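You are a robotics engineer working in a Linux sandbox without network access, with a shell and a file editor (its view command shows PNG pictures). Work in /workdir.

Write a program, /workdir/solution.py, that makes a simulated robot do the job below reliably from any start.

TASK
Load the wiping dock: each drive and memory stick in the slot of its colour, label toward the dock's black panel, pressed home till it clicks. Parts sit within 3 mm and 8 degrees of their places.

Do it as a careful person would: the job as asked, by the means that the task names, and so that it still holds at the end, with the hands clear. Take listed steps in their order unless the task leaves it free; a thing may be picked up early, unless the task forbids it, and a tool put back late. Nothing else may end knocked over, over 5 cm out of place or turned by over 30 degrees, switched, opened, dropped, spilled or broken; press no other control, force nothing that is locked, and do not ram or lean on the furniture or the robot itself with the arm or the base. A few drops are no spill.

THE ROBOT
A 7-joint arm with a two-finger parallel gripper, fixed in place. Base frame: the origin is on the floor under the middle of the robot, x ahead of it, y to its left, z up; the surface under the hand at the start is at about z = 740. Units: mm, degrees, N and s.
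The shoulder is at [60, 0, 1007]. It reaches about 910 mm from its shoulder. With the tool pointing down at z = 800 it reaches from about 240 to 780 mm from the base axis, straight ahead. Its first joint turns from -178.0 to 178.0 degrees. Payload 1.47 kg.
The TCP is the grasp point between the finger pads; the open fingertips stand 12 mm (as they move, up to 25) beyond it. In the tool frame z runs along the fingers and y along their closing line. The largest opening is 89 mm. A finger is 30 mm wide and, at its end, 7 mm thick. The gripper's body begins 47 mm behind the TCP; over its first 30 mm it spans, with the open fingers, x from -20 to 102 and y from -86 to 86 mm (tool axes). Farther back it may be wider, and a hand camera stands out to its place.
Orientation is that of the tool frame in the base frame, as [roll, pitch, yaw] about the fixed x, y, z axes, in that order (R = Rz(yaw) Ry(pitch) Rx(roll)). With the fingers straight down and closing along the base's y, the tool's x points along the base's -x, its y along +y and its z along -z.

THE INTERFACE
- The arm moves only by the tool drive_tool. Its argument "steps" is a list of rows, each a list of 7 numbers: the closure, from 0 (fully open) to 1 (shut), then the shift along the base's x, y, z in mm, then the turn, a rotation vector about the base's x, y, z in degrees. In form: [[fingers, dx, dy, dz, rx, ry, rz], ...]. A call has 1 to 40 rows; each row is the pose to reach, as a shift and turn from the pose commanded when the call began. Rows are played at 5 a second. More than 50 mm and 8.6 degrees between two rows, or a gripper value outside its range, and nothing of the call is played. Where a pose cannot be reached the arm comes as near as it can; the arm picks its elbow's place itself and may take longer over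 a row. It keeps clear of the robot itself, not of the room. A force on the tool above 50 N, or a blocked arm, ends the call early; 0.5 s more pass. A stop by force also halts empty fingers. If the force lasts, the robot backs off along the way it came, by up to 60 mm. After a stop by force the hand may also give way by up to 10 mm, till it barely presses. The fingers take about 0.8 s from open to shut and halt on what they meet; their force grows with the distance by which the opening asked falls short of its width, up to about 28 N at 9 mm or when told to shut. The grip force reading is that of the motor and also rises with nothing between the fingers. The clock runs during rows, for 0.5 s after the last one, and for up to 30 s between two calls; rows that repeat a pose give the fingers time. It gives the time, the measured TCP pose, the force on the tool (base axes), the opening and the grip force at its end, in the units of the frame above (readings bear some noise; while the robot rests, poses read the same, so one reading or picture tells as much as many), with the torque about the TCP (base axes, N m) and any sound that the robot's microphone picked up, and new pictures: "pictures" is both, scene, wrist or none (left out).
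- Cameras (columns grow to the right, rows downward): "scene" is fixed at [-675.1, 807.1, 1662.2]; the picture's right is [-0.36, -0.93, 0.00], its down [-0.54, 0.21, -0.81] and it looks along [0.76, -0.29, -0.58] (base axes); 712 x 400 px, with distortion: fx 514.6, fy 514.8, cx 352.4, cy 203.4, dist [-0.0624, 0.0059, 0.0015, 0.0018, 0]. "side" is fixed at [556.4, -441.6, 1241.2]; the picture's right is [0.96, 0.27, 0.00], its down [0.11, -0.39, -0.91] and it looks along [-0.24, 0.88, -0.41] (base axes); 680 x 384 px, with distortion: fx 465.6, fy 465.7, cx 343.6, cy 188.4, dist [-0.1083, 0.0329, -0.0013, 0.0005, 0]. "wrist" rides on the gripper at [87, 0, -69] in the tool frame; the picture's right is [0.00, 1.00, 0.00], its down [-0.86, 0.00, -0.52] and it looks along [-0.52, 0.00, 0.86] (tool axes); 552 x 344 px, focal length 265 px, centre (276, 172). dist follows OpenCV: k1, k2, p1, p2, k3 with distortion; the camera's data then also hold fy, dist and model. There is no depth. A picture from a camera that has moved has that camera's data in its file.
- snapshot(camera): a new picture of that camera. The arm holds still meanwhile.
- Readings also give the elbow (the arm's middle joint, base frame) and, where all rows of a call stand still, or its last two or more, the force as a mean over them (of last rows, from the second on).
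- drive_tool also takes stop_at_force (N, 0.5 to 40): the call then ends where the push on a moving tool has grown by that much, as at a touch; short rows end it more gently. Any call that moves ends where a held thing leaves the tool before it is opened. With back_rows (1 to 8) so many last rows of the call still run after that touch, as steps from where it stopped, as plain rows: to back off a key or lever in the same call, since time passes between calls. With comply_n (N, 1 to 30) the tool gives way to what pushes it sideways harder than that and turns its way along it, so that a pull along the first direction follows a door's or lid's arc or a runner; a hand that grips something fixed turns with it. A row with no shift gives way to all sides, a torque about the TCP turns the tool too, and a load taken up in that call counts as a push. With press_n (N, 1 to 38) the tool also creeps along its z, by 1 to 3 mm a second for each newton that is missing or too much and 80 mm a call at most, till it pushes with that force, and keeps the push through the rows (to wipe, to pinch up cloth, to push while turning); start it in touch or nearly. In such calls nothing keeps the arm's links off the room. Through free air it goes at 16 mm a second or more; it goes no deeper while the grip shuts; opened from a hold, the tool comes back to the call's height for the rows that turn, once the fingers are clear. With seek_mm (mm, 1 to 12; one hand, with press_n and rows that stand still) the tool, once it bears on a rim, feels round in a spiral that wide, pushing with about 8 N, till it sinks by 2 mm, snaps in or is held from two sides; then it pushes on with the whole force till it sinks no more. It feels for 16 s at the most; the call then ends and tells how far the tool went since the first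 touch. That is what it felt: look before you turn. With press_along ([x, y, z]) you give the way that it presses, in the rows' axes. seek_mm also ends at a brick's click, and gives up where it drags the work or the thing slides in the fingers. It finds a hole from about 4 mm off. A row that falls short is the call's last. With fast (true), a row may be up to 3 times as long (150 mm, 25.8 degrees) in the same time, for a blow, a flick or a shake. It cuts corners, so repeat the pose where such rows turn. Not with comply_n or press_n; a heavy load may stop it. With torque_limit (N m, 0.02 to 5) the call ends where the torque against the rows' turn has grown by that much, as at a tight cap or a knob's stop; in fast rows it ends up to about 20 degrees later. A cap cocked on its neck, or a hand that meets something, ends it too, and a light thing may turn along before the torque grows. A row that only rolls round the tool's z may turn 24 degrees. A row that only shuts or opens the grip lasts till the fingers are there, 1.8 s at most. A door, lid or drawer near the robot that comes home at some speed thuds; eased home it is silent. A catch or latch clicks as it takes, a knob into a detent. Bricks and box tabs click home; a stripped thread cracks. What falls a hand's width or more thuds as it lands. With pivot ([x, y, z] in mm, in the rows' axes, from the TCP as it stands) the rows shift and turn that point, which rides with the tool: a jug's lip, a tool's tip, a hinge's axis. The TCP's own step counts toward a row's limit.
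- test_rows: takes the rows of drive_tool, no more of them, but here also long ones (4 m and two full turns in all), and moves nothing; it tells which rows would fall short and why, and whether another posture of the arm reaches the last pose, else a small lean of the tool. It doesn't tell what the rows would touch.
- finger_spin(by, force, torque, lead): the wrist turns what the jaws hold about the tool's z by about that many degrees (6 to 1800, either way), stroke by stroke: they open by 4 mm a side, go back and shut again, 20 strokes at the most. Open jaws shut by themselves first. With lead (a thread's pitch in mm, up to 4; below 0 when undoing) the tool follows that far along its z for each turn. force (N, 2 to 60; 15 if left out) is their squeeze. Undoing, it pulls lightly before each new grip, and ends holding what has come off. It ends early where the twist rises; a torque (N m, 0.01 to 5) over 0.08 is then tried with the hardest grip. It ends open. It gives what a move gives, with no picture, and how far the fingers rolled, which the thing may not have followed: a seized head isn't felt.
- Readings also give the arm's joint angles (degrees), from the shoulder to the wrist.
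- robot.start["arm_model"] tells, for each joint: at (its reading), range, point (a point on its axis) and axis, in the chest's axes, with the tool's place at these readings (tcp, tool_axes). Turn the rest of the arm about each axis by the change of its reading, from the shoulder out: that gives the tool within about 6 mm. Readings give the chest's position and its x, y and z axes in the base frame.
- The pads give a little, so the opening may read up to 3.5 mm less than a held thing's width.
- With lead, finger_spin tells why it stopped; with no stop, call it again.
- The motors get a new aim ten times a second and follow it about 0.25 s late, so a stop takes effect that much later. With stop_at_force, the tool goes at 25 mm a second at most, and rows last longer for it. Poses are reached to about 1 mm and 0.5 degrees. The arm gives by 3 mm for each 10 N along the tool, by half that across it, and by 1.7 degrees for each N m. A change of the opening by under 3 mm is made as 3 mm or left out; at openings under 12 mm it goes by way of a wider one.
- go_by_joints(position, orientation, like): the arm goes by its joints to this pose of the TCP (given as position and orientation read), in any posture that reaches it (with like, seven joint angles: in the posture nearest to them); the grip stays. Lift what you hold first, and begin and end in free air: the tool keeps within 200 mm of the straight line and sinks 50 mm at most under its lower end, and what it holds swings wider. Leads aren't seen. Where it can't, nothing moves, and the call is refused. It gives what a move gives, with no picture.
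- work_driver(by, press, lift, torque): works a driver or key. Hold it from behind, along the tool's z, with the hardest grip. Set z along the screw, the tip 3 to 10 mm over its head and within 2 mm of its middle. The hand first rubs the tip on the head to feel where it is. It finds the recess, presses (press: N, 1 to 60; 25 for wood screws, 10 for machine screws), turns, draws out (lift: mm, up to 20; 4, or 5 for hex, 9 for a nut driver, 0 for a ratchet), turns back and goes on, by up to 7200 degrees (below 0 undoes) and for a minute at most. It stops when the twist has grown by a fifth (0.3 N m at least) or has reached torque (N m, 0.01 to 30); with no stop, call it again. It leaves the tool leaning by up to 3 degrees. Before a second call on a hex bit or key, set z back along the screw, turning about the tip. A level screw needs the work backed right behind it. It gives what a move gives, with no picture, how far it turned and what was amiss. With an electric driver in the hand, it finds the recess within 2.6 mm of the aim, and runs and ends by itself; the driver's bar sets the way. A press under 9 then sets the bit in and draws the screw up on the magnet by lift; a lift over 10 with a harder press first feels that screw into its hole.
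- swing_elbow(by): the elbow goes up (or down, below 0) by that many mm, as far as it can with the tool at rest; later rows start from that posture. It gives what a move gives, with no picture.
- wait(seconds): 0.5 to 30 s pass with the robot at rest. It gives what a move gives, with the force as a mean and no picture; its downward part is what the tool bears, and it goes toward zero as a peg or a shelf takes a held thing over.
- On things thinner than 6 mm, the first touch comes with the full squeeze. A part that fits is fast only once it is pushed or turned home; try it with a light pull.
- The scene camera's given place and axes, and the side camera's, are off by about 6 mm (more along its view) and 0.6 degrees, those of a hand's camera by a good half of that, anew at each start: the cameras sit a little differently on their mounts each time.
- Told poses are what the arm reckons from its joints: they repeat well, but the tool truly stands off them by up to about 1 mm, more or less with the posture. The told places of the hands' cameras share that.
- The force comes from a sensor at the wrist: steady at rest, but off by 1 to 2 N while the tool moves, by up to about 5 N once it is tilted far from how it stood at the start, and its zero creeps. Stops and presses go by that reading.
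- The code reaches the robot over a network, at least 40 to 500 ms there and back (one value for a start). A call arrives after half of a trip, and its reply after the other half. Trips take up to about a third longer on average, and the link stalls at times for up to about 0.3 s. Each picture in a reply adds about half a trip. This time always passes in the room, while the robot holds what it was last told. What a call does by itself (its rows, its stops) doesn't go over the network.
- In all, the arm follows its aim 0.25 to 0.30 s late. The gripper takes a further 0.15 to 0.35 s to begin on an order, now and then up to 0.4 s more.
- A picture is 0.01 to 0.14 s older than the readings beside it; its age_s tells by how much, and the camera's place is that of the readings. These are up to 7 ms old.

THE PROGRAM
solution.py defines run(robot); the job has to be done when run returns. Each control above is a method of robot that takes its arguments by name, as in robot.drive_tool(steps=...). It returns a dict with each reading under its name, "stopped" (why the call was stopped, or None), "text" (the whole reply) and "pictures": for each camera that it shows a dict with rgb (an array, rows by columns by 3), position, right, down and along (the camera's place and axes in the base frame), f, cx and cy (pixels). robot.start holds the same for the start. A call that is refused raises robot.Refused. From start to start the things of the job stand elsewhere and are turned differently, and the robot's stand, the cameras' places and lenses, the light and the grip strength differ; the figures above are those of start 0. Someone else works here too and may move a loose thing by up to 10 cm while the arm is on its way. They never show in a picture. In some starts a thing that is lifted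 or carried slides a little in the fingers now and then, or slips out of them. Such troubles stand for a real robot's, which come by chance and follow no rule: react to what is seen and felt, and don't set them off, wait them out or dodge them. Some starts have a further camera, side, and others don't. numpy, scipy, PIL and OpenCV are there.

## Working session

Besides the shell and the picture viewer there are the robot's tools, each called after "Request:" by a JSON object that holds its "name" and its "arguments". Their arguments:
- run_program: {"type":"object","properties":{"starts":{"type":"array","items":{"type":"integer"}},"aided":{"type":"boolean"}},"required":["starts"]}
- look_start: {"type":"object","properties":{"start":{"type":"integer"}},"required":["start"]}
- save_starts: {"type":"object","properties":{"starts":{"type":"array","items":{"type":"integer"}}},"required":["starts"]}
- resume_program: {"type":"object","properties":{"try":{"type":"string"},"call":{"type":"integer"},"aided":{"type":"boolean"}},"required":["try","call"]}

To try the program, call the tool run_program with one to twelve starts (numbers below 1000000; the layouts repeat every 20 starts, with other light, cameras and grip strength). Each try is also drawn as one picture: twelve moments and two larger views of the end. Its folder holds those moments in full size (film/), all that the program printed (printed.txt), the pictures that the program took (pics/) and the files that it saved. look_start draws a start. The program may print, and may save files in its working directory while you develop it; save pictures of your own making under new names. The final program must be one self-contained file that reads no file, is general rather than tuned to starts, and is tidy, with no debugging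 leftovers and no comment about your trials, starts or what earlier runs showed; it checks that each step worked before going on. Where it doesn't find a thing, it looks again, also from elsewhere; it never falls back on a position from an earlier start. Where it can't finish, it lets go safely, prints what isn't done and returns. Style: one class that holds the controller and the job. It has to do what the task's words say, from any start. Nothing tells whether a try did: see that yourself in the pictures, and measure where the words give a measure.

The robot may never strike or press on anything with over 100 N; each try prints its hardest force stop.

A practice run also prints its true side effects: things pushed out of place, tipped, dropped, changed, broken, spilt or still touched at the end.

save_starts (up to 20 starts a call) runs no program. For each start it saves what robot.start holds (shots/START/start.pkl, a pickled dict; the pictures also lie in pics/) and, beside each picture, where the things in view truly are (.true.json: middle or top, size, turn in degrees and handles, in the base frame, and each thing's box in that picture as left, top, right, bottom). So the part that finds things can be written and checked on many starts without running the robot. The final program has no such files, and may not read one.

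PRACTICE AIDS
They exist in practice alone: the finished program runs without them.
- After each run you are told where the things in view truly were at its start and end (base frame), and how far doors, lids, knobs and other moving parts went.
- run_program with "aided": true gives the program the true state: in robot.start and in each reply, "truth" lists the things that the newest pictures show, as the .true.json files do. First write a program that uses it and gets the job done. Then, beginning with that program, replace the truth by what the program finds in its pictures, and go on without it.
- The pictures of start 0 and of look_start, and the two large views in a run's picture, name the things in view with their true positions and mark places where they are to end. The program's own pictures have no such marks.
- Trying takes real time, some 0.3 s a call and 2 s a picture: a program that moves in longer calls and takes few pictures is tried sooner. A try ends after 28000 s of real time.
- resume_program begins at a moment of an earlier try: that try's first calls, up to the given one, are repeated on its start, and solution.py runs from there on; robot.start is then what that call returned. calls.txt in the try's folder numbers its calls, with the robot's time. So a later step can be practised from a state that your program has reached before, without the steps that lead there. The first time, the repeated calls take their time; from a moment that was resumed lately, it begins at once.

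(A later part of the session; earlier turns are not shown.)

```bash
cd /workdir && ls && cat mk.sh && wc -l src/*.py && cat src/vision.py
```

```text
__pycache__
cal.pkl
cal2.pkl
col.py
col2.py
dock2.py
g.py
geo1.py
held.py
held2.py
held3.py
lab.py
lay.py
lg.sh
mk.sh
mont.py
ov.py
pics
reach.py
reach2.py
runs
sh.py
shots
slips.py
solution.py
src
start0
tour.py
tr.sh
vt.py
vt2.py
vt3.py
vt4.py
#!/bin/sh
cd /workdir
if [ "$1" = final ]; then cat src/vision.py src/core.py > solution.py; else cat src/vision.py src/core.py src/dev.py $1 > solution.py; fi
python -m py_compile solution.py
  505 src/core.py
   52 src/dev.py
   70 src/exp1.py
  557 src/vision.py
 1184 total
"""Load the wiping dock: every drive and memory stick into the slot of its colour.

Lengths are in mm, angles in degrees, forces in N.  A part's own frame has its
origin in the middle of its top, x along its width, z up and its label toward -y.
The dock's frame has its origin in the middle of its top and its black panel
toward -y, so a part that sits right has the dock's yaw.
"""
from contextlib import suppress
from types import SimpleNamespace as Record

import cv2
import numpy as np
from scipy.optimize import least_squares
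from scipy.spatial.transform import Rotation

UP = np.array([0.0, 0.0, 1.0])
TABLE = 740.0
DOCK_SIZE = np.array([320.0, 140.0, 62.0])
HOLDER_HEIGHT = 30.0

DOWNWARD = np.diag([1.0, -1.0, -1.0])
PAD_CENTRE = 8.0
CAMERA_PLACE = np.array([87.0, 0.0, -69.0])
CAMERA_AXES = Rotation.from_euler("zy", [90, -31.15], degrees=True).as_matrix()

# band: height of the coloured piece; stand: its top over the table while in the holder;
# depth: how far it goes into the dock; rim: the coloured frame round its slot;
# sink: how far under its top the TCP takes it.
STICK = Record(name="memory stick", width=18.1, thick=8.0, height=56.0, band=44.0, edge=1.8,
               stand=74.0, depth=12.0, rim=(27.0, 25.5), sink=10.0)
LAPTOP = Record(name="laptop drive", width=69.8, thick=9.7, height=100.0, band=28.0, edge=0.0,
                stand=110.0, depth=28.0, rim=(85.4, 30.9), sink=27.0)
DESKTOP = Record(name="desktop drive", width=101.8, thick=26.1, height=147.0, band=41.2, edge=0.0,
                 stand=157.0, depth=40.0, rim=(117.1, 47.3), sink=21.0)

# Kind of part and place of its slot on the dock.
SLOTS = {
    "purple": (STICK, (127, 30)), "yellow": (STICK, (79, 30)),
    "teal": (STICK, (127, -30)), "pink": (STICK, (79, -30)),
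    "orange": (LAPTOP, (7, -30)), "green": (LAPTOP, (7, 30)),
    "blue": (DESKTOP, (-96, -30)), "red": (DESKTOP, (-96, 30)),
}

# Each colour as a line through the chroma plane, from its lit to its shaded look.
CHROMA = {
    "purple": [(0.16, -0.20), (0.25, -0.22), (0.26, -0.10)],
    "yellow": [(0.08, 0.48), (0.13, 0.75), (0.19, 1.05)],
    "teal": [(-0.25, -0.15), (-0.33, -0.15), (-0.47, -0.28)],
    "pink": [(0.19, 0.05), (0.28, 0.13), (0.34, 0.32)],
    "orange": [(0.34, 0.56), (0.39, 0.70), (0.44, 0.95)],
    "green": [(-0.26, 0.04), (-0.32, 0.07), (-0.33, 0.17)],
    "blue": [(-0.07, -0.30), (-0.15, -0.40), (-0.20, -0.48)],
    "red": [(0.54, 0.33), (0.66, 0.43), (0.82, 0.55)],
}

SIDES = np.array([[1.0, 0, 0], [-1, 0, 0], [0, 1, 0], [0, -1, 0]])


# ---------------------------------------------------------------- geometry

def wrap(angle):
    return (angle + 180.0) % 360.0 - 180.0


def turn(axis, angle):
    return Rotation.from_euler(axis, angle, degrees=True).as_matrix()


def level(angle):
    """The level unit vector at this angle from the base's x."""
    return np.array([np.cos(np.radians(angle)), np.sin(np.radians(angle)), 0.0])


def placed(points, pose):
    """Points of an upright thing at pose (x, y, z, yaw), in the base frame."""
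    return np.asarray(points, float) @ turn("z", pose[3]).T + pose[:3]


def box_corners(half_x, half_y, low, high):
    return np.array([[x, y, z] for x in (-half_x, half_x) for y in (-half_y, half_y)
                     for z in (low, high)], float)


# ---------------------------------------------------------------- pictures

def make_view(picture, opening, mount=np.zeros(6), white=None):
    """A wrist picture with its camera; mount corrects the told camera by a shift and a turn."""
    told = Rotation.from_matrix(np.array([picture[k] for k in ("right", "down", "along")]).T)
    view = Record(rgb=np.asarray(picture["rgb"], np.float32), told_axes=told.as_matrix(),
                  told_place=np.array(picture["position"], float), f=picture["f"],
                  centre=np.array([picture["cx"], picture["cy"]]) - 0.5, likeness={},
                  source=(picture, opening))
    view.axes, view.place = mounted(view, mount)
    view.tool_axes = view.told_axes @ CAMERA_AXES.T
    view.tool_place = view.told_place - view.tool_axes @ CAMERA_PLACE
    view.clear = np.ones(view.rgb.shape[:2], np.float32)
    view.clear[[0, 1, -2, -1]] = view.clear[:, [0, 1, -2, -1]] = 0
    for side in (-1, 1):
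        finger = np.array([[x, side * (opening / 2 + y), z] for x in (-16, 16)
                           for y, z in ((0, 26), (10, 26), (0, -47), (38, -47))])
        hide(view, finger @ view.tool_axes.T + view.tool_place)
    smooth = cv2.GaussianBlur(view.rgb, (0, 0), 0.7)
    if white is None:
        light = smooth.min(axis=2)
        white = np.median(smooth[light >= np.percentile(light, 95)], axis=0)
    logs = np.log((smooth + 4) / (white + 4)).astype(np.float32)
    view.chroma = logs @ np.array([[0.7071, 0.4082], [-0.7071, 0.4082], [0, -0.8165]], np.float32)
    view.light = (smooth / white).max(axis=2).astype(np.float32)
    return view


def mounted(view, mount):
    return (view.told_axes @ Rotation.from_rotvec(mount[3:], degrees=True).as_matrix(),
            view.told_place + view.told_axes @ mount[:3])


def project(view, points, camera=None):
    axes, place = camera or (view.axes, view.place)
    local = (points - place) @ axes
    return local[..., :2] / np.maximum(local[..., 2:], 1.0) * view.f + view.centre


def hide(view, points):
    """Leave out of a view what lies behind the body with these corners."""
    if ((points - view.place) @ view.axes[:, 2]).min() > 10:
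        pixels = np.clip(project(view, points), -3000, 3000).round().astype(np.int32)
        cv2.fillConvexPoly(view.clear, cv2.convexHull(pixels), 0)


def on_plane(view, pixels, height):
    """Where the rays through these pixels meet a level plane."""
    flat = (np.asarray(pixels, float) - view.centre) / view.f
    rays = np.concatenate([flat, np.ones_like(flat[..., :1])], axis=-1) @ view.axes.T
    return view.place + rays * (height - view.place[2]) / np.minimum(rays[..., 2:], -1e-3)


def sample(image, pixels):
    """The image at any array of pixel places; zero outside it."""
    flat = np.clip(pixels.reshape(-1, 2), -9, 9999).astype(np.float32)
    count = len(flat)
    grid = np.zeros((count // 1024 + 1, 1024, 2), np.float32)
    grid.reshape(-1, 2)[:count] = flat
    values = cv2.remap(image, grid, None, cv2.INTER_LINEAR)
    return values.reshape(-1, *image.shape[2:])[:count].reshape(pixels.shape[:-1] + image.shape[2:])


def likeness(view, colour):
    """For each pixel, from 0 to 1, how much it looks like this colour."""
    if colour not in view.likeness:
        line = np.array(CHROMA[colour], np.float32)
        distance = np.full(view.light.shape, np.inf, np.float32)
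        for start, step in zip(line, np.diff(line, axis=0)):
            offset = view.chroma - start
            along = np.clip(offset @ step / (step @ step), 0, 1)
            distance = np.minimum(distance, np.linalg.norm(offset - along[..., None] * step, axis=2))
        view.likeness[colour] = (np.clip((0.115 - distance) / 0.06, 0, 1)
                                 * np.clip((view.light - 0.12) / 0.06, 0, 1))
    return view.likeness[colour]


def find_edges(view, colour, pixels, normals, reach):
    """Along each outward normal, the point where the colour ends, and whether it is there."""
    steps = np.arange(-reach - 2.5, reach + 2.51, 0.25)
    lines = pixels[:, None] + normals[:, None] * steps[:, None]
    rgb, like = sample(view.rgb, lines), sample(likeness(view, colour), lines)
    middle = steps[10:-10]
    drop = np.maximum(like[:, :-20], like[:, 4:-16]) - np.minimum(like[:, 20:], like[:, 16:-4])
    slope = np.linalg.norm(rgb[:, 4:] - rgb[:, :-4], axis=2)
    merit = slope[:, 8:-8] * np.clip(drop, 0, 1)
    best = merit.argmax(axis=1)
    rows = np.arange(len(pixels))[:, None]
    window = best[:, None] + 8 + np.arange(-6, 7)
    weight = np.clip(slope[rows, window] - 0.4 * slope[rows, window[:, 6:7]], 0, None)
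    offset = (weight * steps[2:-2][window]).sum(axis=1) / (weight.sum(axis=1) + 1e-9)
    seen = sample(view.clear, lines).min(axis=1) > 0.99
    found = seen & (merit.max(axis=1) > 3) & (drop[rows[:, 0], best] > 0.35) & (abs(offset) <= middle[-1])
    return pixels + normals * offset[:, None], found, seen


def image_normals(view, points, tangents, outward):
    pixels = project(view, points)
    normals = (project(view, points + tangents) - pixels)[:, ::-1] * [1, -1]
    normals /= np.linalg.norm(normals, axis=1, keepdims=True) + 1e-9
    side = np.sign(((project(view, points + outward) - pixels) * normals).sum(axis=1))
    return pixels, normals * side[:, None]


# ---------------------------------------------------------------- the dock

def seat(colour, dock):
    """The pose of a part that is home in its slot."""
    kind, slot = SLOTS[colour]
    return np.array([*placed([*slot, kind.height - kind.depth], dock), dock[3]])


def rim_outline(colour):
    """Points round a slot's coloured rim, with their outward directions."""
    kind, slot = SLOTS[colour]
    size = np.array([*kind.rim, 0.0])
    points, outward = [], []
    for side in SIDES:
        along = np.cross(UP, side)
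        length = abs(along @ size)
        for share in np.linspace(-0.38, 0.38, int(length / 4)):
            points.append(np.array([*slot, 0.0]) + side * size / 2 + along * share * length)
            outward.append(side)
    return np.array(points), np.array(outward)


RIMS = {colour: rim_outline(colour) for colour in SLOTS}


def rim_edges(view, pose, reach):
    """The rim points that are found in a view (in the dock's frame, as pixels, with normals) and how many should be."""
    found_points, found_pixels, found_normals, in_view = [], [], [], 0
    axes = turn("z", pose[3])
    for colour, (points, outward) in RIMS.items():
        outward = outward @ axes.T
        pixels, normals = image_normals(view, placed(points, pose), np.cross(UP, outward), outward)
        edges, found, seen = find_edges(view, colour, pixels, normals, reach)
        beyond = edges + 2.5 * normals
        found &= (np.linalg.norm(sample(view.chroma, beyond), axis=1) < 0.15) & (sample(view.light, beyond) > 0.45)
        found_points.append(points[found])
        found_pixels.append(edges[found])
        found_normals.append(normals[found])
        in_view += seen.sum()
    return np.vstack(found_points), np.vstack(found_pixels), np.vstack(found_normals), in_view


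def fit_dock(views, pose, mount, calibrate=False, reaches=(5, 3, 2)):
    """Refine the dock's pose on its rims; to calibrate, also its height and the camera's mount.

    Also tells how many rim points are in view and how many of them support the pose.
    """
    start = np.concatenate([pose, [0.0], mount])
    free = np.ones(11, bool) if calibrate else np.array([1, 1, 0, 1, 1] + [0] * 6, bool)
    firmness = np.array([0.2, 0.2, 0.2, 0.6, 1, 0.05, 0.05, 0.05, 1, 1, 1])
    state = start.copy()

    def residuals(values):
        state[free] = values
        parts = [((project(view, placed(points, state), mounted(view, state[5:])) - pixels) * normals).sum(axis=1)
                 + state[4] for view, (points, pixels, normals, _) in zip(views, edges)]
        return np.concatenate(parts + [firmness * (state - start)])

    for reach in reaches:
        for view in views:
            view.axes, view.place = mounted(view, state[5:])
        edges = [rim_edges(view, state[:4], reach) for view in views]
        in_view = sum(e[3] for e in edges)
        if sum(len(e[0]) for e in edges) < 12:
            return Record(pose=np.array(pose), mount=mount, support=0, in_view=in_view)
        result = least_squares(residuals, state[free], loss="cauchy", f_scale=reach / 6)
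        misses = residuals(result.x)[:-len(state)]
    return Record(pose=state[:4].copy(), mount=state[5:].copy(), support=(abs(misses) < 0.7).sum(), in_view=in_view)


def search_dock(view, height):
    """The likeliest pose of the dock in a view and its score, by its pattern of colours."""
    cell, cells = 4.0, 260
    middle = on_plane(view, view.centre, height)
    chroma = view.chroma * np.clip((view.light - 0.2) / 0.2, 0, 1)[..., None]
    chroma = chroma / np.maximum(np.linalg.norm(chroma, axis=2, keepdims=True), 0.3)
    size = (DOCK_SIZE[1::-1] / cell).astype(int)
    pattern = np.zeros((*size, 2), np.float32)
    spots = (np.stack(np.meshgrid(*map(np.arange, size[::-1])), axis=-1) + 0.5) * cell - DOCK_SIZE[:2] / 2
    for colour, (kind, slot) in SLOTS.items():
        offset = abs(spots - slot)
        rim = (offset < np.array(kind.rim) / 2).all(axis=2) & ~(offset < np.array(kind.rim) / 2 - [6, 8]).all(axis=2)
        pattern[rim] = CHROMA[colour][1] / np.linalg.norm(CHROMA[colour][1])
    pattern -= pattern.mean(axis=(0, 1))
    steps = (np.arange(cells) - (cells - 1) / 2) * cell
    grid = np.stack([*np.meshgrid(steps, steps), np.zeros((cells, cells))], axis=-1)
    best_score, best_pose = -1.0, None
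    for yaw in np.arange(-180, 180, 3.0):
        frame = np.array([*middle, yaw])
        plan = sample(chroma, project(view, placed(grid, frame)))
        scores = cv2.matchTemplate(plan, pattern, cv2.TM_CCORR) / (pattern ** 2).sum()
        _, score, _, corner = cv2.minMaxLoc(scores)
        if score > best_score:
            centre = steps[list(corner)] + (size[::-1] - 1) * cell / 2
            best_score, best_pose = score, np.array([*placed([*centre, 0], frame), yaw])
    return best_pose, best_score


def dock_white(views, pose):
    """The colour of the dock's white top, as this camera shows it."""
    points = placed([[x, y, 0] for x in range(-150, 151, 10) for y in (-62, 0, 62)], pose)
    colours = []
    for view in views:
        pixels = project(view, points)
        colours.append(sample(view.rgb, pixels)[sample(view.clear, pixels) > 0.99])
    return np.median(np.vstack(colours), axis=0)


# ---------------------------------------------------------------- the parts

def silhouette(view, kind, axes, origin):
    """Points on the outline of a part's coloured piece (own frame), with their image normals."""
    corners = box_corners(kind.width / 2 - kind.edge, kind.thick / 2 - kind.edge, kind.edge - kind.band, -kind.edge)
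    pixels = project(view, corners @ axes.T + origin)
    hull = cv2.convexHull(pixels.astype(np.float32), returnPoints=False)[:, 0]
    points, normals = [np.zeros((0, 3))], [np.zeros((0, 2))]
    for first, second in zip(hull, np.roll(hull, -1)):
        step = pixels[second] - pixels[first]
        length = np.linalg.norm(step)
        if length > 3:
            normal = step[::-1] * [1, -1] / length
            normal *= np.sign(normal @ (pixels[first] - pixels.mean(axis=0)))
            shares = np.linspace(0.12, 0.88, int(np.clip(length / 2, 3, 30)))
            points.append(corners[first] + shares[:, None] * (corners[second] - corners[first]))
            normals.append(np.tile(normal, (len(shares), 1)))
    return np.vstack(points), np.vstack(normals)


def fit_part(views, colour, frame, state, spread, reaches=(4, 3, 2)):
    """Refine state, for which frame(state) gives a part's axes and origin, on its outline.

    spread says how far each value is expected to lie from where it starts.
    Returns the state and the share of the outline in view that agrees with it.
    """
    kind = SLOTS[colour][0]
    start = state = np.array(state, float)

    def outline(view, points, normals, state):
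        axes, origin = frame(state)
        points = points @ axes.T + origin
        rounding = kind.edge * view.f / np.maximum((points - view.place) @ view.axes[:, 2], 1.0)
        return project(view, points) + normals * rounding[:, None]

    def residuals(state):
        parts = [((outline(view, points, normals, state) - pixels) * normals).sum(axis=1)
                 for view, points, normals, pixels in edges]
        return np.concatenate(parts + [0.5 * (state - start) / spread])

    for reach in reaches:
        edges, in_view = [], 0
        for view in views:
            points, normals = silhouette(view, kind, *frame(state))
            pixels, found, seen = find_edges(view, colour, outline(view, points, normals, state), normals, reach)
            edges.append((view, points[found], normals[found], pixels[found]))
            in_view += seen.sum()
        if sum(len(e[1]) for e in edges) < 8:
            return start, 0.0
        state = least_squares(residuals, state, loss="cauchy", f_scale=max(0.6, reach / 4)).x
    return state, (abs(residuals(state)[:-len(state)]) < 1.2).sum() / in_view


def standing_scores(views, colour, places, yaw):
    """How well a part that stands with its top at each of these places fills its colour."""
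    kind = SLOTS[colour][0]
    half = np.array([kind.width, kind.thick, 0]) / 2
    axes = turn("z", yaw)
    top = np.array([[x, y, 0] for x in np.linspace(-0.8, 0.8, 7) for y in (-0.55, 0.55)]) * half
    total, weight = np.zeros(len(places)), np.zeros(len(places))
    for view in views:
        like = likeness(view, colour)
        inside = project(view, places[:, None] + top @ axes.T)
        seen = sample(view.clear, inside).mean(axis=1)
        score = sample(like, inside).sum(axis=1) / len(top) / np.maximum(seen, 0.5)
        for side in SIDES:
            along = np.cross(UP, side) * half
            edge = (side * half + np.array([-0.7, 0, 0.7])[:, None] * along) @ axes.T
            facing = ((view.place - places - edge[1]) @ (axes @ side) > 0)[:, None, None]
            outside = places[:, None] + edge + 3.5 * (axes @ side) - facing * kind.band * UP
            score -= 0.3 * sample(like, project(view, outside)).mean(axis=1)
        total += score * seen ** 2
        weight += seen ** 2
    return total / (weight + 0.15)


def find_standing(views, colour, table, near=None, radius=np.inf):
    """The pose of a part that stands in its holder (yaw up to a half turn), or None."""
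    kind = SLOTS[colour][0]
    height = table + kind.stand
    places = [np.zeros((0, 3))]
    for view in views:
        solid = cv2.erode(likeness(view, colour) * view.clear, np.ones((2, 2), np.uint8)) > 0.6
        places.append(on_plane(view, np.argwhere(solid)[:, ::-1] - 0.5, height))
    cell = 1.5 + kind.thick / 12
    places = np.unique(np.round(np.vstack(places) / cell), axis=0) * cell
    places[:, 2] = height
    places = places[np.linalg.norm(places[:, :2], axis=1) < 900]
    if near is not None:
        places = places[np.linalg.norm(places[:, :2] - near[:2], axis=1) < radius]
    if len(places) == 0:
        return None
    hits = sum(sample(likeness(view, colour), project(view, places)) for view in views)
    sights = sum(sample(view.clear, project(view, places)) for view in views)
    places = places[hits >= 0.5 * sights]
    if len(places) == 0:
        return None
    yaws = np.arange(0, 180, 15.0 if kind is STICK else 5.0)
    scores = np.array([standing_scores(views, colour, places, yaw) for yaw in yaws])
    best = None
    for _ in range(4):
        row, column = np.unravel_index(scores.argmax(), scores.shape)
        if scores[row, column] < 0.35:
            break
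        found = refine_standing(views, colour, np.array([*places[column], yaws[row]]))
        if best is None or found.quality > best.quality:
            best = found
        scores[:, np.linalg.norm(places - places[column], axis=1) < 15] = 0
    return best


def refine_standing(views, colour, pose, yaw_spread=10.0):
    height = pose[2]
    state, share = fit_part(views, colour, lambda s: (turn("z", s[2]), np.array([s[0], s[1], height])),
                            pose[[0, 1, 3]], np.array([10.0, 10.0, yaw_spread]))
    pose = np.array([state[0], state[1], height, state[2]])
    fill = standing_scores(views, colour, pose[None, :3], pose[3])[0]
    return Record(pose=pose, share=share, fill=fill, quality=share * max(fill, 0.0))


def label_evidence(views, colour, pose):
    """Above 0 where the label of a part at this pose is toward its -y, below 0 where it is opposite."""
    kind = SLOTS[colour][0]

    def patch(image, view, side, across, down):
        points = [[sign * x * kind.width, side * kind.thick / 2, -z] for sign in (-1, 1)
                  for x in np.linspace(*across, 5) for z in np.linspace(*down, 9)]
        pixels = project(view, placed(points, pose))
        return sample(image, pixels[sample(view.clear, pixels) > 0.99])

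    paleness = []
    for side in (-1, 1):
        view = max(views, key=lambda view: side * view.place @ level(pose[3] + 90))
        if kind is STICK:
            label = patch(view.rgb, view, side, (0.03, 0.27), (11, 31))
            plain = patch(view.chroma, view, side, (0.03, 0.27), (11, 31))
        else:
            label = patch(view.light, view, side, (0.27, 0.37), (kind.band + 5, 1.8 * kind.band))
            plain = patch(view.light, view, side, (0.1, 0.37), (0.35 * kind.band, 0.8 * kind.band))
        if min(len(label), len(plain)) < 30:
            return 0.0
        if kind is STICK:
            hue = np.array(CHROMA[colour][0])
            paleness.append(np.log(np.percentile(label.min(axis=1), 70) + 4) - np.median(plain @ hue) / (hue @ hue))
        else:
            paleness.append(np.log(np.median(label) / np.median(plain)))
    return paleness[0] - paleness[1]


# ---------------------------------------------------------------- the part in the hand

def held_frame(view, grip):
    """Axes (x toward the camera's side) and origin of the part in the fingers.

    A grip is the TCP's place in that frame and the tool's tilt against the part.
    """
    axes = view.tool_axes @ turn("y", -grip[3]) @ DOWNWARD
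    return axes, view.tool_place - grip[:3] @ axes.T


def held_model(kind):
    """What the camera sees of a held part: edges across it, edges along it, and lines on and off its faces."""
    x, y = kind.width / 2, kind.thick / 2

    def across(*places):
        return np.array([np.linspace((a, -share * y, z), (a, share * y, z), 8) for a, z, share in places])

    def along(stretches, out=0.0):
        return np.array([np.linspace((a, side * (y + out), b), (c, side * (y + out), d), 8)
                         for (a, b), (c, d) in stretches for side in (-1, 1)])

    if kind is STICK:
        cut = 0.3 * kind.edge
        return Record(across=across((cut - x, -cut, 0.5), (x - cut, -cut, 0.5), (x - cut, cut - kind.band, 0.5),
                                    (6.0, -kind.height, 0.25)),
                      along=along([((x - 1, 14 - kind.band), (x - 1, 2 - kind.band))]),
                      coloured=across(*[(x, -z, 0.4) for z in (4, 15, 30, 41)]),
                      uncoloured=np.zeros((0, 8, 3)), dark=np.zeros((0, 8, 3)),
                      beyond=across((x + 2, -kind.height - 3, 0.8), (-x - 3, 0, 0.4)))
    body = kind.band + np.array([0.08, 0.5, 0.9]) * (kind.height - kind.band)
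    top = [((x - 1, 0), (0.55 * x, 0)), ((0.5 * x, 0), (0, 0))]
    return Record(across=across((x, 0, 0.7), (x, -kind.band, 0.7), (x - 0.3, -kind.height, 0.7)),
                  along=np.concatenate([along([((x, -2), (x, 2 - kind.band))] + top),
                                        along([((x, -body[0]), (x, -body[2]))], -0.3)]),
                  coloured=np.concatenate([across((x - 0.8, 0, 0.7), (x, -0.2 * kind.band, 0.7), (x, -0.8 * kind.band, 0.7)),
                                           along(top, -0.7)]),
                  uncoloured=along(top, 0.9),
                  dark=across(*[(x, -z, 0.7) for z in body]),
                  beyond=across((x + 3, -kind.height, 0.7)))


def held_pixels(view, kind, lines, places, tilt):
    """Where a held part's lines show for each of these places of the TCP, and how well each is in sight."""
    axes = view.tool_axes @ turn("y", -tilt) @ DOWNWARD
    past_top = (view.place - view.tool_place) @ axes[:, 0] + places[:, :1] - kind.width / 2
    in_sight = np.where(lines[:, 0, 2] < -1, np.clip(past_top / 4, 0, 1), 1)
    return project(view, (lines - places[:, None, None]) @ axes.T + view.tool_place), in_sight


def fit_held(view, colour, grip):
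    """The grip as a view shows it, for a part that may have slid and turned about the pads since it was taken."""
    kind = SLOTS[colour][0]
    model = held_model(kind)
    logs = cv2.GaussianBlur(np.log(view.rgb + 15), (0, 0), 1.0)
    slopes = [np.linalg.norm(slope, axis=2) for slope in np.gradient(logs, axis=(0, 1))]
    hue = np.array(CHROMA[colour][1], np.float32)
    agreement = view.chroma @ hue / np.linalg.norm(hue) / np.maximum(np.linalg.norm(view.chroma, axis=2), 0.2)
    coloured = np.clip((agreement - 0.5) / 0.4, 0, 1)
    dark = np.clip((0.6 - view.light) / 0.2, 0, 1) * np.clip((0.6 - np.linalg.norm(view.chroma, axis=2)) / 0.2, 0, 1)
    cues = [(model.across, slopes[0] / (slopes[0] + 0.06), 1.0), (model.along, slopes[1] / (slopes[1] + 0.06), 0.5),
            (model.coloured, coloured, 0.3), (model.uncoloured, 1 - coloured, 0.3), (model.dark, dark, 0.3),
            (model.beyond, np.clip(view.light / 0.5, 0, 1) * (1 - likeness(view, colour)), 0.4)]
    cues = [cue for cue in cues if len(cue[0])]

    def on_centre_line(tilt):
        return grip[0] - PAD_CENTRE * (np.sin(np.radians(tilt)) - np.sin(np.radians(grip[3])))

    slides = np.array([[x, 0, z] for x in np.linspace(-2.1, 2.1, 7) for z in np.arange(-5, 26 - grip[2], 0.8)])
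    best_score, state = -np.inf, None
    for tilt in grip[3] + np.arange(-24, 24.1, 0.4):
        places = slides + [on_centre_line(tilt), 0, grip[2]]
        scores = -0.05 * abs(slides[:, 0]) - 0.003 * abs(slides[:, 2]) - 0.008 * abs(tilt - grip[3])
        for lines, image, weight in cues:
            pixels, in_sight = held_pixels(view, kind, lines, places, tilt)
            scores += weight * (in_sight * sample(image, pixels).mean(axis=2) + (1 - in_sight) * 0.55).sum(axis=1)
        if scores.max() > best_score:
            best_score, state = scores.max(), np.array([*places[scores.argmax()], tilt, 0.0])

    edges = np.concatenate([model.across, model.along])
    lengthwise = np.arange(len(edges)) >= len(model.across)
    rough = state
    for reach in (2.0, 1.5):
        (pixels,), (in_sight,) = held_pixels(view, kind, edges, state[None, :3], state[3])
        normals = (pixels[:, -1] - pixels[:, 0])[:, ::-1] * [1, -1]
        normals /= np.linalg.norm(normals, axis=1, keepdims=True) + 1e-9
        normals[lengthwise] *= np.sign(normals[lengthwise, :1] * edges[lengthwise, 0, 1:2])
        normals = np.repeat(normals, edges.shape[1], axis=0)
        found, trust = strongest_edges(view, pixels.reshape(-1, 2), normals, reach)
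        trust *= np.repeat(in_sight, edges.shape[1])

        def residuals(state):
            pixels = held_pixels(view, kind, edges, state[None, :3], state[3])[0].reshape(-1, 2)
            misses = ((pixels - found) * normals).sum(axis=1) + state[4] * np.repeat(lengthwise, edges.shape[1])
            return np.concatenate([trust * np.arcsinh(misses / 0.5) * 0.5, 0.3 * (state - rough)[2:4],
                                   [0.7 * (state[0] - on_centre_line(state[3])), state[1], 4 * state[4]]])

        state = least_squares(residuals, state).x
    return Record(grip=state[:4], bias=state[4], score=best_score / sum(len(lines) * weight for lines, _, weight in cues),
                  misses=residuals(state)[:-5].reshape(len(edges), -1).mean(axis=1), pixels=held_pixels(view, kind, edges, state[None, :3], state[3])[0][0])


def strongest_edges(view, pixels, normals, reach):
    """Along each normal, the point where the picture changes most, and how far to trust it."""
    steps = np.arange(-reach - 2, reach + 2.01, 0.25)
    rgb = sample(view.rgb, pixels[:, None] + normals[:, None] * steps[:, None])
    slope = np.linalg.norm(rgb[:, 4:] - rgb[:, :-4], axis=2)
    rows = np.arange(len(pixels))[:, None]
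    window = slope[:, 6:-6].argmax(axis=1)[:, None] + np.arange(13)
    peak = slope[rows, window[:, 6:7]]
    weight = np.clip(slope[rows, window] - 0.4 * peak, 0, None)
    offset = (weight * steps[2:-2][window]).sum(axis=1) / (weight.sum(axis=1) + 1e-9)
    return pixels + normals * offset[:, None], np.clip((peak[:, 0] - 4) / 12, 0, 1)
```

```bash
cd /workdir && cat src/core.py
```

```text
# ---------------------------------------------------------------- the arm

LONGEST_STRETCH = 634.0
STIFFNESS = 1.6
TRAVEL_HEIGHT = 345.0
SURVEYS = ((520, (90, 50, 10)), (570, (-10, 30, 70, 110)), (430, (100, 60, 20, -20)))
# Shifts along and across a slot that are tried in turn till a part's foot goes in.
FEELING = ((0, 0), (0, 0), (2.5, 0), (-2.5, 0), (0, 2), (0, -2), (5, 0), (-5, 0))


class Trouble(Exception):
    """A step did not work."""


def tool_axes(heading, tilt):
    """The tool pointing down, its camera toward heading and its fingertips leaning that way by tilt."""
    return turn("z", heading) @ DOWNWARD @ turn("y", tilt)


def rotation_between(start, end):
    return Rotation.from_matrix(end @ start.T).as_rotvec(degrees=True)


def shifted(pose, shift):
    return pose + [*shift, 0, 0]


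def hand_pose(top, heading, grip):
    """The hand's pose that has a part upright, with its top there, in this grip."""
    return np.array([*(top[:3] + turn("z", heading) @ grip[:3]), heading, grip[3]])


class DockLoader:
    """Drives the arm and loads the dock.  A hand's pose is x, y, z, heading and tilt."""

    def __init__(self, robot):
        self.robot = robot
        self.shoulder = np.array(robot.start["chest position"]) + [60, 0, 0]
        self.table = TABLE
        self.mount, self.white = np.zeros(6), None
        self.dock, self.dock_moved = None, False
        self.overview, self.close_views = [], []
        self.held = None
        self.inserted, self.clicked = [], []
        self.closure = 0.0
        self.rest, self.heard_click = np.zeros(3), False
        self.pose = np.array([0, 0, 0, self.bearing(robot.start["position"]) - robot.start["joint angles"][6], 0])
        self.note(robot.start)

    # ------------------------------------------------------------ controller

    def note(self, reply):
        self.axes = Rotation.from_euler("xyz", reply["orientation"], degrees=True).as_matrix()
        heading = np.degrees(np.arctan2(self.axes[0, 1], -self.axes[1, 1]))
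        tilt = np.degrees(np.arctan2(self.axes[2, 0], -self.axes[2, 2]))
        self.pose = np.array([*reply["position"], self.pose[3] + wrap(heading - self.pose[3]), tilt])
        self.force, self.joints, self.opening = np.array(reply["wrist_force"]), reply["joint angles"], reply["opening"]
        self.heard_click |= any(line.startswith("heard") and ("snap" in line or "click" in line)
                                for line in reply["text"].splitlines())

    def drive(self, rows, **options):
        """Play rows of shift and turn; tell whether they ran to their end."""
        try:
            reply = self.robot.drive_tool(steps=[[self.closure, *map(float, row)] for row in rows], **options)
        except self.robot.Refused as refusal:
            raise Trouble(f"a move was refused: {refusal}") from None
        self.note(reply)
        if self.held and self.opening < self.held.kind.thick - 5:
            self.held = None
            raise Trouble("it slipped out of the fingers")
        return not reply["stopped"]

    def bearing(self, place):
        return np.degrees(np.arctan2(place[1] - self.shoulder[1], place[0] - self.shoulder[0]))

    def move(self, *poses, careful=False, leeway=12):
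        """Go through these poses, easing in and out; a careful move stops at a light touch."""
        roll = rotation_between(self.axes, tool_axes(*self.pose[3:]))
        if np.linalg.norm(roll) > 1.5:
            self.drive(np.linspace(np.zeros(6), [0, 0, 0, *roll], int(np.linalg.norm(roll) / 3) + 2))
        corners = np.array([self.pose, *poses], float)
        for pose in corners[1:]:
            pose[3] = self.bearing(pose) + wrap(pose[3] - self.bearing(pose))
        steps = np.diff(corners, axis=0)
        lengths = np.maximum(np.linalg.norm(steps[:, :3], axis=1) / (6 if careful else 45),
                             np.linalg.norm(steps[:, 3:], axis=1) / (3 if careful else 7)) + 1e-6
        marks = np.concatenate([[0], np.cumsum(lengths)])
        shares = np.linspace(0, 1, int(np.ceil(marks[-1] * (1 if careful else 1.5))) + 1)[1:]
        if not careful:
            shares = shares ** 2 * (3 - 2 * shares)
        path = np.array([np.interp([*shares * marks[-1], marks[-1]], marks, column) for column in corners.T]).T
        place, axes = self.pose[:3], self.axes
        for first in range(0, len(path), 20):
            piece = path[first:first + 20]
            rows = [[*(pose[:3] - place), *rotation_between(axes, tool_axes(*pose[3:]))] for pose in piece]
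            if not self.drive(rows, **({"stop_at_force": 10} if careful else {})):
                raise Trouble("the hand was stopped on its way")
            place, axes = piece[-1, :3], tool_axes(*piece[-1, 3:])
            self.pose[3] = piece[-1, 3] + wrap(self.pose[3] - piece[-1, 3])
        if max(np.linalg.norm(self.pose[:3] - place), 2 * np.linalg.norm(rotation_between(self.axes, axes))) > leeway:
            raise Trouble("the arm fell short of a pose")

    def straighten(self):
        """Undo any sideways drift of the elbow, so that the joints keep their room."""
        if abs(self.joints[2]) < 25:
            return
        bearing = self.bearing(self.pose)
        self.move([*(self.shoulder + 500 * level(bearing))[:2], self.table + 393, bearing, 20], leeway=100)
        orientation = Rotation.from_matrix(self.axes).as_euler("xyz", degrees=True)
        like = [bearing, self.joints[1], 0, self.joints[3], 0, self.joints[5], 0]
        with suppress(self.robot.Refused):
            self.note(self.robot.go_by_joints(position=self.pose[:3].tolist(), orientation=orientation.tolist(), like=like))

    def stretch(self, pose):
        """How far the arm has to stretch out for a pose."""
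        along = tool_axes(*pose[3:])[:, 2]
        wrist = pose[:3] - 247 * along - self.shoulder
        return np.hypot(wrist @ along, np.linalg.norm(np.cross(wrist, along)) - 76)

    def inward(self, pose, line):
        """The way along a level line that leads from a pose toward the robot."""
        return -level(line) * np.sign(level(line) @ level(self.bearing(pose)))

    def within_reach(self, pose, line=None):
        """The pose, drawn in along a level line (else straight toward the robot) as far as needed."""
        inward = self.inward(pose, self.bearing(pose) if line is None else line)
        options = [shifted(pose, inward * distance) for distance in range(0, 400, 2)]
        return next((option for option in options if self.stretch(option) <= LONGEST_STRETCH), pose)

    def way_up(self, pose, line=None):
        """Poses from just above this one up to the travel height."""
        heights = np.linspace(pose[2], max(pose[2], self.table + TRAVEL_HEIGHT), 7)[1:]
        return [self.within_reach(shifted(pose, UP * (height - pose[2])), line) for height in heights]

    def set_opening(self, opening):
        self.closure = float(np.clip(1 - opening / 89, 0, 1))
        self.drive([[0] * 6] * 3)

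    def look(self):
        picture = self.robot.snapshot(camera="wrist")["pictures"]["wrist"]
        return make_view(picture, self.opening, self.mount, self.white)

    def look_from(self, pose):
        self.move(self.within_reach(np.array(pose, float)), leeway=np.inf)
        return self.look()

    def push(self, force, goal, till_click=True):
        """Go down toward goal, giving way sideways, till it clicks or bears this force.

        Returns how far the hand has sunk since it first touched.
        """
        touched = None
        for _ in range(60):
            load = self.force - self.rest
            if touched is None and load[2] > 2:
                touched = self.pose[2]
            if (till_click and self.heard_click) or load[2] >= force or self.pose[2] <= goal[2]:
                break
            if np.linalg.norm((goal - self.pose)[:2]) > 6:
                break
            free = touched is None and np.linalg.norm(load) < 1
            sideways = 0.4 * (goal - self.pose)[:2] if free else np.clip(0.25 * load[:2], -1.5, 1.5)
            self.drive([[*sideways, -np.clip((force - load[2]) / STIFFNESS, 1, 3), 0, 0, 0]])
        return 0.0 if touched is None else touched - self.pose[2]

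    def ease_off(self):
        """Take the load off the hand."""
        for _ in range(4):
            load = self.force - self.rest
            if load[2] < 3 and np.linalg.norm(load[:2]) < 3.5:
                return
            self.drive([[*(0.15 * load[:2]), max(load[2] - 2, 0) / STIFFNESS * 0.8, 0, 0, 0]])

    def listen(self):
        """In free air: take the force's zero, and forget earlier clicks."""
        self.rest, self.heard_click = self.force, False

    # ------------------------------------------------------------ finding things

    def survey(self, round_):
        """Look over the table from high up."""
        radius, bearings = SURVEYS[round_ % len(SURVEYS)]
        self.overview = [self.look_from([*(self.shoulder + radius * level(bearing))[:2], self.table + 393, bearing, 31])
                         for bearing in bearings]
        self.close_views = []

    def find_dock(self):
        """Find the dock; the first time, also calibrate the hand's camera on its rims."""
        self.set_opening(0)
        for round_ in range(2 * len(SURVEYS)):
            self.survey(round_)
            height = self.table + DOCK_SIZE[2]
            (pose, score), view = max(((search_dock(view, height), view) for view in self.overview),
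                                      key=lambda item: item[0][1])
            if score < 0.4:
                continue
            if self.dock is None:
                self.white = dock_white([view], pose)
            bearing = self.bearing(pose)
            near = pose[:3] - 30 * level(bearing)
            views = [self.look_from([*(near + 150 * side * level(bearing + 90) + 265 * UP), bearing, 25])
                     for side in (-1, 1)]
            for view in views:
                self.hide_inserted(view, pose)
            fit = fit_dock(views, pose, self.mount, reaches=(12, 8, 5, 3))
            if self.dock is None:
                if fit.support > 40 and self.calibrate(fit.pose, views):
                    return
            elif fit.support > max(40, 0.5 * fit.in_view):
                self.dock, self.dock_moved = fit.pose, False
                return
        raise Trouble("the dock was not found")

    def calibrate(self, pose, views):
        bearing = self.bearing(pose)
        above = pose[:3] - 30 * level(bearing) + 190 * UP
        views = views + [self.look_from([*above, bearing + swing, 0]) for swing in (110, 35, -35, -110)]
        self.move(*self.way_up(self.pose))
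        fit = fit_dock(views, pose, self.mount, calibrate=True, reaches=(8, 5, 3, 2))
        if fit.support < 700:
            return False
        self.dock, self.mount, self.white = fit.pose, fit.mount, dock_white(views, fit.pose)
        self.table = self.dock[2] - DOCK_SIZE[2]
        return True

    def hide_inserted(self, view, dock):
        for colour in self.inserted:
            kind = SLOTS[colour][0]
            corners = box_corners(kind.width / 2 + 1, kind.thick / 2 + 1, kind.depth - kind.height, 1)
            hide(view, placed(corners, seat(colour, dock)))

    def without_dock(self, views):
        views = [make_view(*view.source, self.mount, self.white) for view in views]
        for view in views:
            hide(view, placed(box_corners(*DOCK_SIZE[:2] / 2, -1, 0), self.dock))
            self.hide_inserted(view, self.dock)
        return views

    def follow_dock(self, view):
        """Bring the dock's pose up to date from a view, and check that it has not been moved."""
        self.hide_inserted(view, self.dock)
        fit = fit_dock([view], self.dock, self.mount)
        if fit.in_view >= 30 and fit.support >= 0.6 * fit.in_view:
            self.dock = fit.pose
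        elif fit.in_view >= 60:
            self.dock_moved = True
            raise Trouble("the dock is no longer where it was")

    def facing_away(self, pose):
        """The heading along a part that has the camera on the side away from the robot."""
        return pose[3] + (180 if abs(wrap(pose[3] - self.bearing(pose))) > 90 else 0)

    def guesses(self, colour):
        """Places worth a closer look; sticks are small, so the laptop drives beside them lead the way."""
        guides = [c for c in SLOTS if SLOTS[c][0] is LAPTOP and SLOTS[colour][0] is STICK]
        for round_ in range(len(SURVEYS) + 1):
            if round_:
                self.survey(round_ - 1)
            for views, colours in ((self.close_views, [colour]), (self.overview, guides + [colour])):
                for guide in colours:
                    found = find_standing(self.without_dock(views), guide, self.table)
                    if found and found.quality > 0.15:
                        yield found.pose

    def locate(self, colour):
        """The pose of a part in its holder, looked at from both sides to tell where its label is."""
        for guess in self.guesses(colour):
            for _ in range(3):
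                heading = self.facing_away(guess)
                sides = [guess[:3] - 50 * level(heading) + side * 100 * level(heading + 90) for side in (-1, 1)]
                sides.sort(key=lambda place: np.linalg.norm(place - self.pose[:3]))
                self.close_views = [self.look_from([*place[:2], self.table + 305, heading, 20]) for place in sides]
                views = self.without_dock(self.close_views)
                found = find_standing(views, colour, self.table, guess, 220)
                if not found or found.quality < 0.15:
                    break
                evidence = label_evidence(views, colour, found.pose)
                if np.linalg.norm((found.pose - guess)[:2]) < 25 and abs(evidence) > 0.3:
                    return found.pose + [0, 0, 0, 180 * (evidence < 0)]
                guess = found.pose
        raise Trouble("it was not found")

    def measure_grip(self):
        """See how the held part lies in the fingers by now; return the view, with the part left out."""
        view, held = self.look(), self.held
        fit = fit_held(view, held.colour, held.taken)
        if fit.score > 0.55:
            held.grip = fit.grip
        axes, origin = held_frame(view, held.grip)
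        hide(view, box_corners(held.kind.width / 2 + 2, held.kind.thick / 2 + 1, -held.kind.height - 2, 0) @ axes.T + origin)
        return view

    # ------------------------------------------------------------ the job

    def plan_grip(self, colour, pose):
        """A deep grip, tilted so that the arm reaches both the part and its slot."""
        kind = SLOTS[colour][0]
        heading = self.facing_away(pose)

        def grip_at(tilt):
            room_under_palm = 32 * np.cos(np.radians(tilt)) - 20 * np.sin(np.radians(tilt))
            return np.array([0, 0, -min(kind.sink, room_under_palm), tilt])

        def cost(grip):
            pick = hand_pose(pose[:3] + 35 * UP, heading, grip)
            place = hand_pose(seat(colour, self.dock)[:3] + (kind.depth + 20) * UP, self.dock[3] + heading - pose[3], grip)
            return max(self.stretch(pick), self.stretch(place), LONGEST_STRETCH - 12) + 0.1 * abs(grip[3] - 14)

        return min(map(grip_at, range(10 if kind is STICK else 0, 37, 2)), key=cost)

    def foot_height(self):
        return self.pose[2] - self.held.grip[2] - self.held.kind.height

    def holding(self, mouth, height):
        """The hand's pose that has the held part upright, with its foot this high over a slot's mouth."""
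        return hand_pose(mouth[:3] + (height + self.held.kind.height) * UP, mouth[3] + self.held.flip, self.held.grip)

    def dock_mouth(self):
        return np.array([*placed([*SLOTS[self.held.colour][1], 0], self.dock), self.dock[3]])

    def beside_slot(self, distance=30):
        """A pose on the robot's side of the slot, where the camera sees both the slot and the held part."""
        return shifted(self.holding(self.dock_mouth(), 25), distance * self.inward(self.dock, self.dock[3] + 90))

    def pick(self, colour):
        kind = SLOTS[colour][0]
        self.set_opening(kind.thick + 20)
        pose = self.locate(colour)
        grip = self.plan_grip(colour, pose)
        hover = self.within_reach(hand_pose(pose[:3] + (45 - grip[2]) * UP, self.facing_away(pose), grip), pose[3])
        way = self.way_up(hover, pose[3])[::-1]
        self.move(way[0])
        for stop in (way[:2], way[2:] + [hover]):
            self.move(*stop)
            found = refine_standing(self.without_dock([self.look()]), colour, pose, 3.0)
            if found.share < 0.3:
                raise Trouble("it is no longer where it was")
            pose = found.pose
        heading = self.facing_away(pose)
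        target = hand_pose(pose, heading, grip)
        self.move(self.within_reach(shifted(target, (35 - grip[2]) * UP), heading))
        self.listen()
        self.move(shifted(target, (25 - grip[2]) * UP), target, careful=True)
        self.set_opening(0)
        if not kind.thick - 4 < self.opening < kind.thick + 3:
            self.set_opening(kind.thick + 20)
            raise Trouble("the fingers missed it")
        self.held = Record(colour=colour, kind=kind, grip=grip, taken=grip, flip=heading - pose[3],
                           holder=np.array([*pose[:2], self.table + HOLDER_HEIGHT, pose[3]]))

    def lift(self):
        """Draw the held part out of its holder."""
        holder = self.held.holder
        self.move(self.holding(holder, 15), careful=True)
        self.measure_grip()
        self.held.grip[[0, 3]] = self.held.taken[[0, 3]]
        if self.foot_height() < holder[2] - 3:
            self.set_down()
            raise Trouble("it did not come out of its holder")
        self.move(*self.way_up(shifted(self.pose, max(0, holder[2] + 12 - self.foot_height()) * UP), holder[3]))

    def carry(self):
        """Bring the held part down beside its slot."""
        across = self.dock[3] + 90
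        self.move(self.way_up(self.beside_slot(70 if self.held.kind is DESKTOP else 30), across)[-1])
        self.follow_dock(self.measure_grip())
        way = self.way_up(self.beside_slot(), across)[::-1]
        self.move(way[0])
        self.move(*way[1:], self.beside_slot(), careful=True)

    def enter(self, mouth, shift):
        """Lower the held part's foot lightly into a slot; tell whether it went in, else lift it again."""
        small = self.held.kind is STICK
        mouth = np.array([*placed([*shift, 0], mouth), mouth[3]])
        self.move(self.holding(mouth, 20), careful=True)
        self.listen()
        goal = self.holding(mouth, -5 if small else -10)
        sunk = self.push(11 if small else 6, goal)
        if self.heard_click or self.pose[2] <= goal[2] or (small and sunk > 3 and self.foot_height() < mouth[2] - 2):
            return True
        self.ease_off()
        self.move(shifted(self.pose, 20 * UP))
        return False

    def insert(self):
        """Put the held part into its slot and press it home."""
        colour, kind = self.held.colour, self.held.kind
        for shift in FEELING:
            self.move(self.beside_slot(), careful=True)
            self.follow_dock(self.measure_grip())
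            if not self.enter(self.dock_mouth(), shift):
                continue
            self.press_home(shifted(self.pose, -(kind.depth + 3) * UP))
            if not self.heard_click:
                self.measure_grip()
            if self.heard_click or self.foot_height() < self.dock[2] - kind.depth / 2:
                self.inserted.append(colour)
                self.clicked += [colour] * self.heard_click
                self.let_go()
                return
            self.move(shifted(self.pose, 30 * UP))
        raise Trouble("it does not go into its slot")

    def press_home(self, goal):
        self.push(34, goal)
        if self.heard_click:
            self.push(14, shifted(self.pose, -3 * UP), till_click=False)
        self.ease_off()

    def press_from_above(self, colour):
        """Press a part that stands in its slot with the shut fingertips."""
        top = seat(colour, self.dock)
        heading = self.facing_away(top)
        touch = min((np.array([*(top[:3] - 24 * tool_axes(heading, tilt)[:, 2]), heading, tilt]) for tilt in range(0, 21, 2)),
                    key=lambda pose: max(self.stretch(shifted(pose, 30 * UP)), LONGEST_STRETCH))
        self.set_opening(0)
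        way = self.way_up(shifted(touch, 30 * UP), top[3] + 90)[::-1]
        self.move(way[0])
        self.follow_dock(self.look())
        self.move(*way[1:], shifted(touch, 30 * UP), careful=True)
        self.listen()
        self.press_home(shifted(touch, -8 * UP))
        self.clicked += [colour] * self.heard_click
        self.move(*self.way_up(shifted(self.pose, 20 * UP), top[3] + 90))
        if not self.heard_click:
            raise Trouble("it did not click")

    def let_go(self):
        held, self.held = self.held, None
        self.set_opening(held.kind.thick + 10)
        self.move(shifted(self.pose, (35 - held.grip[2]) * UP), careful=True)
        self.move(*self.way_up(self.pose))

    def set_down(self):
        """Lower the held part, whose foot is in its holder, till it stands there, and let go."""
        kind = self.held.kind
        standing = self.table + kind.stand - kind.height
        self.push(8, shifted(self.pose, (standing - 3 - self.foot_height()) * UP), till_click=False)
        self.ease_off()
        self.let_go()

    def put_back(self):
        """Stand the held part in its holder again."""
        holder = self.held.holder
        self.move(*self.way_up(self.pose, self.dock[3] + 90), leeway=40)
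        self.move(self.way_up(self.holding(holder, 25), holder[3])[-1])
        self.measure_grip()
        self.move(*self.way_up(self.holding(holder, 25), holder[3])[::-1], self.holding(holder, 25), careful=True)
        for shift in FEELING:
            self.measure_grip()
            if self.enter(holder, shift):
                self.set_down()
                return
        raise Trouble("it does not go back into its holder")

    def load(self, colour):
        self.straighten()
        if self.dock_moved:
            self.find_dock()
        if colour not in self.inserted:
            self.pick(colour)
            self.lift()
            self.carry()
            self.insert()
        if colour not in self.clicked:
            self.press_from_above(colour)

    def recover(self):
        """After a step that did not work: get the hand empty and up."""
        self.move(shifted(self.pose, 15 * UP), leeway=40)
        if self.held:
            self.put_back()
        self.move(*self.way_up(self.pose), leeway=40)

    def order(self):
        """Small parts first; of each kind, those whose slots are farther from the robot."""
        inward = self.inward(self.dock, self.dock[3] + 90)
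        return sorted(SLOTS, key=lambda colour: (SLOTS[colour][0].height, round(seat(colour, self.dock)[:3] @ inward)))

    def work(self):
        self.move(shifted(self.pose, UP * max(0, self.table + 380 - self.pose[2])))
        self.move([*self.pose[:3], self.bearing(self.pose), 20])
        self.find_dock()
        for colour in self.order():
            for _ in range(4):
                try:
                    self.load(colour)
                    break
                except Trouble as trouble:
                    print(f"{colour}: {trouble}")
                    self.recover()

    def run(self):
        try:
            self.work()
        except Trouble as trouble:
            print(f"Stopping: {trouble}")
        missing = [f"{colour} {SLOTS[colour][0].name}" for colour in SLOTS if colour not in self.clicked]
        print("Not done: " + ", ".join(missing) if missing else "All eight parts clicked home.")


def run(robot):
    DockLoader(robot).run()
```

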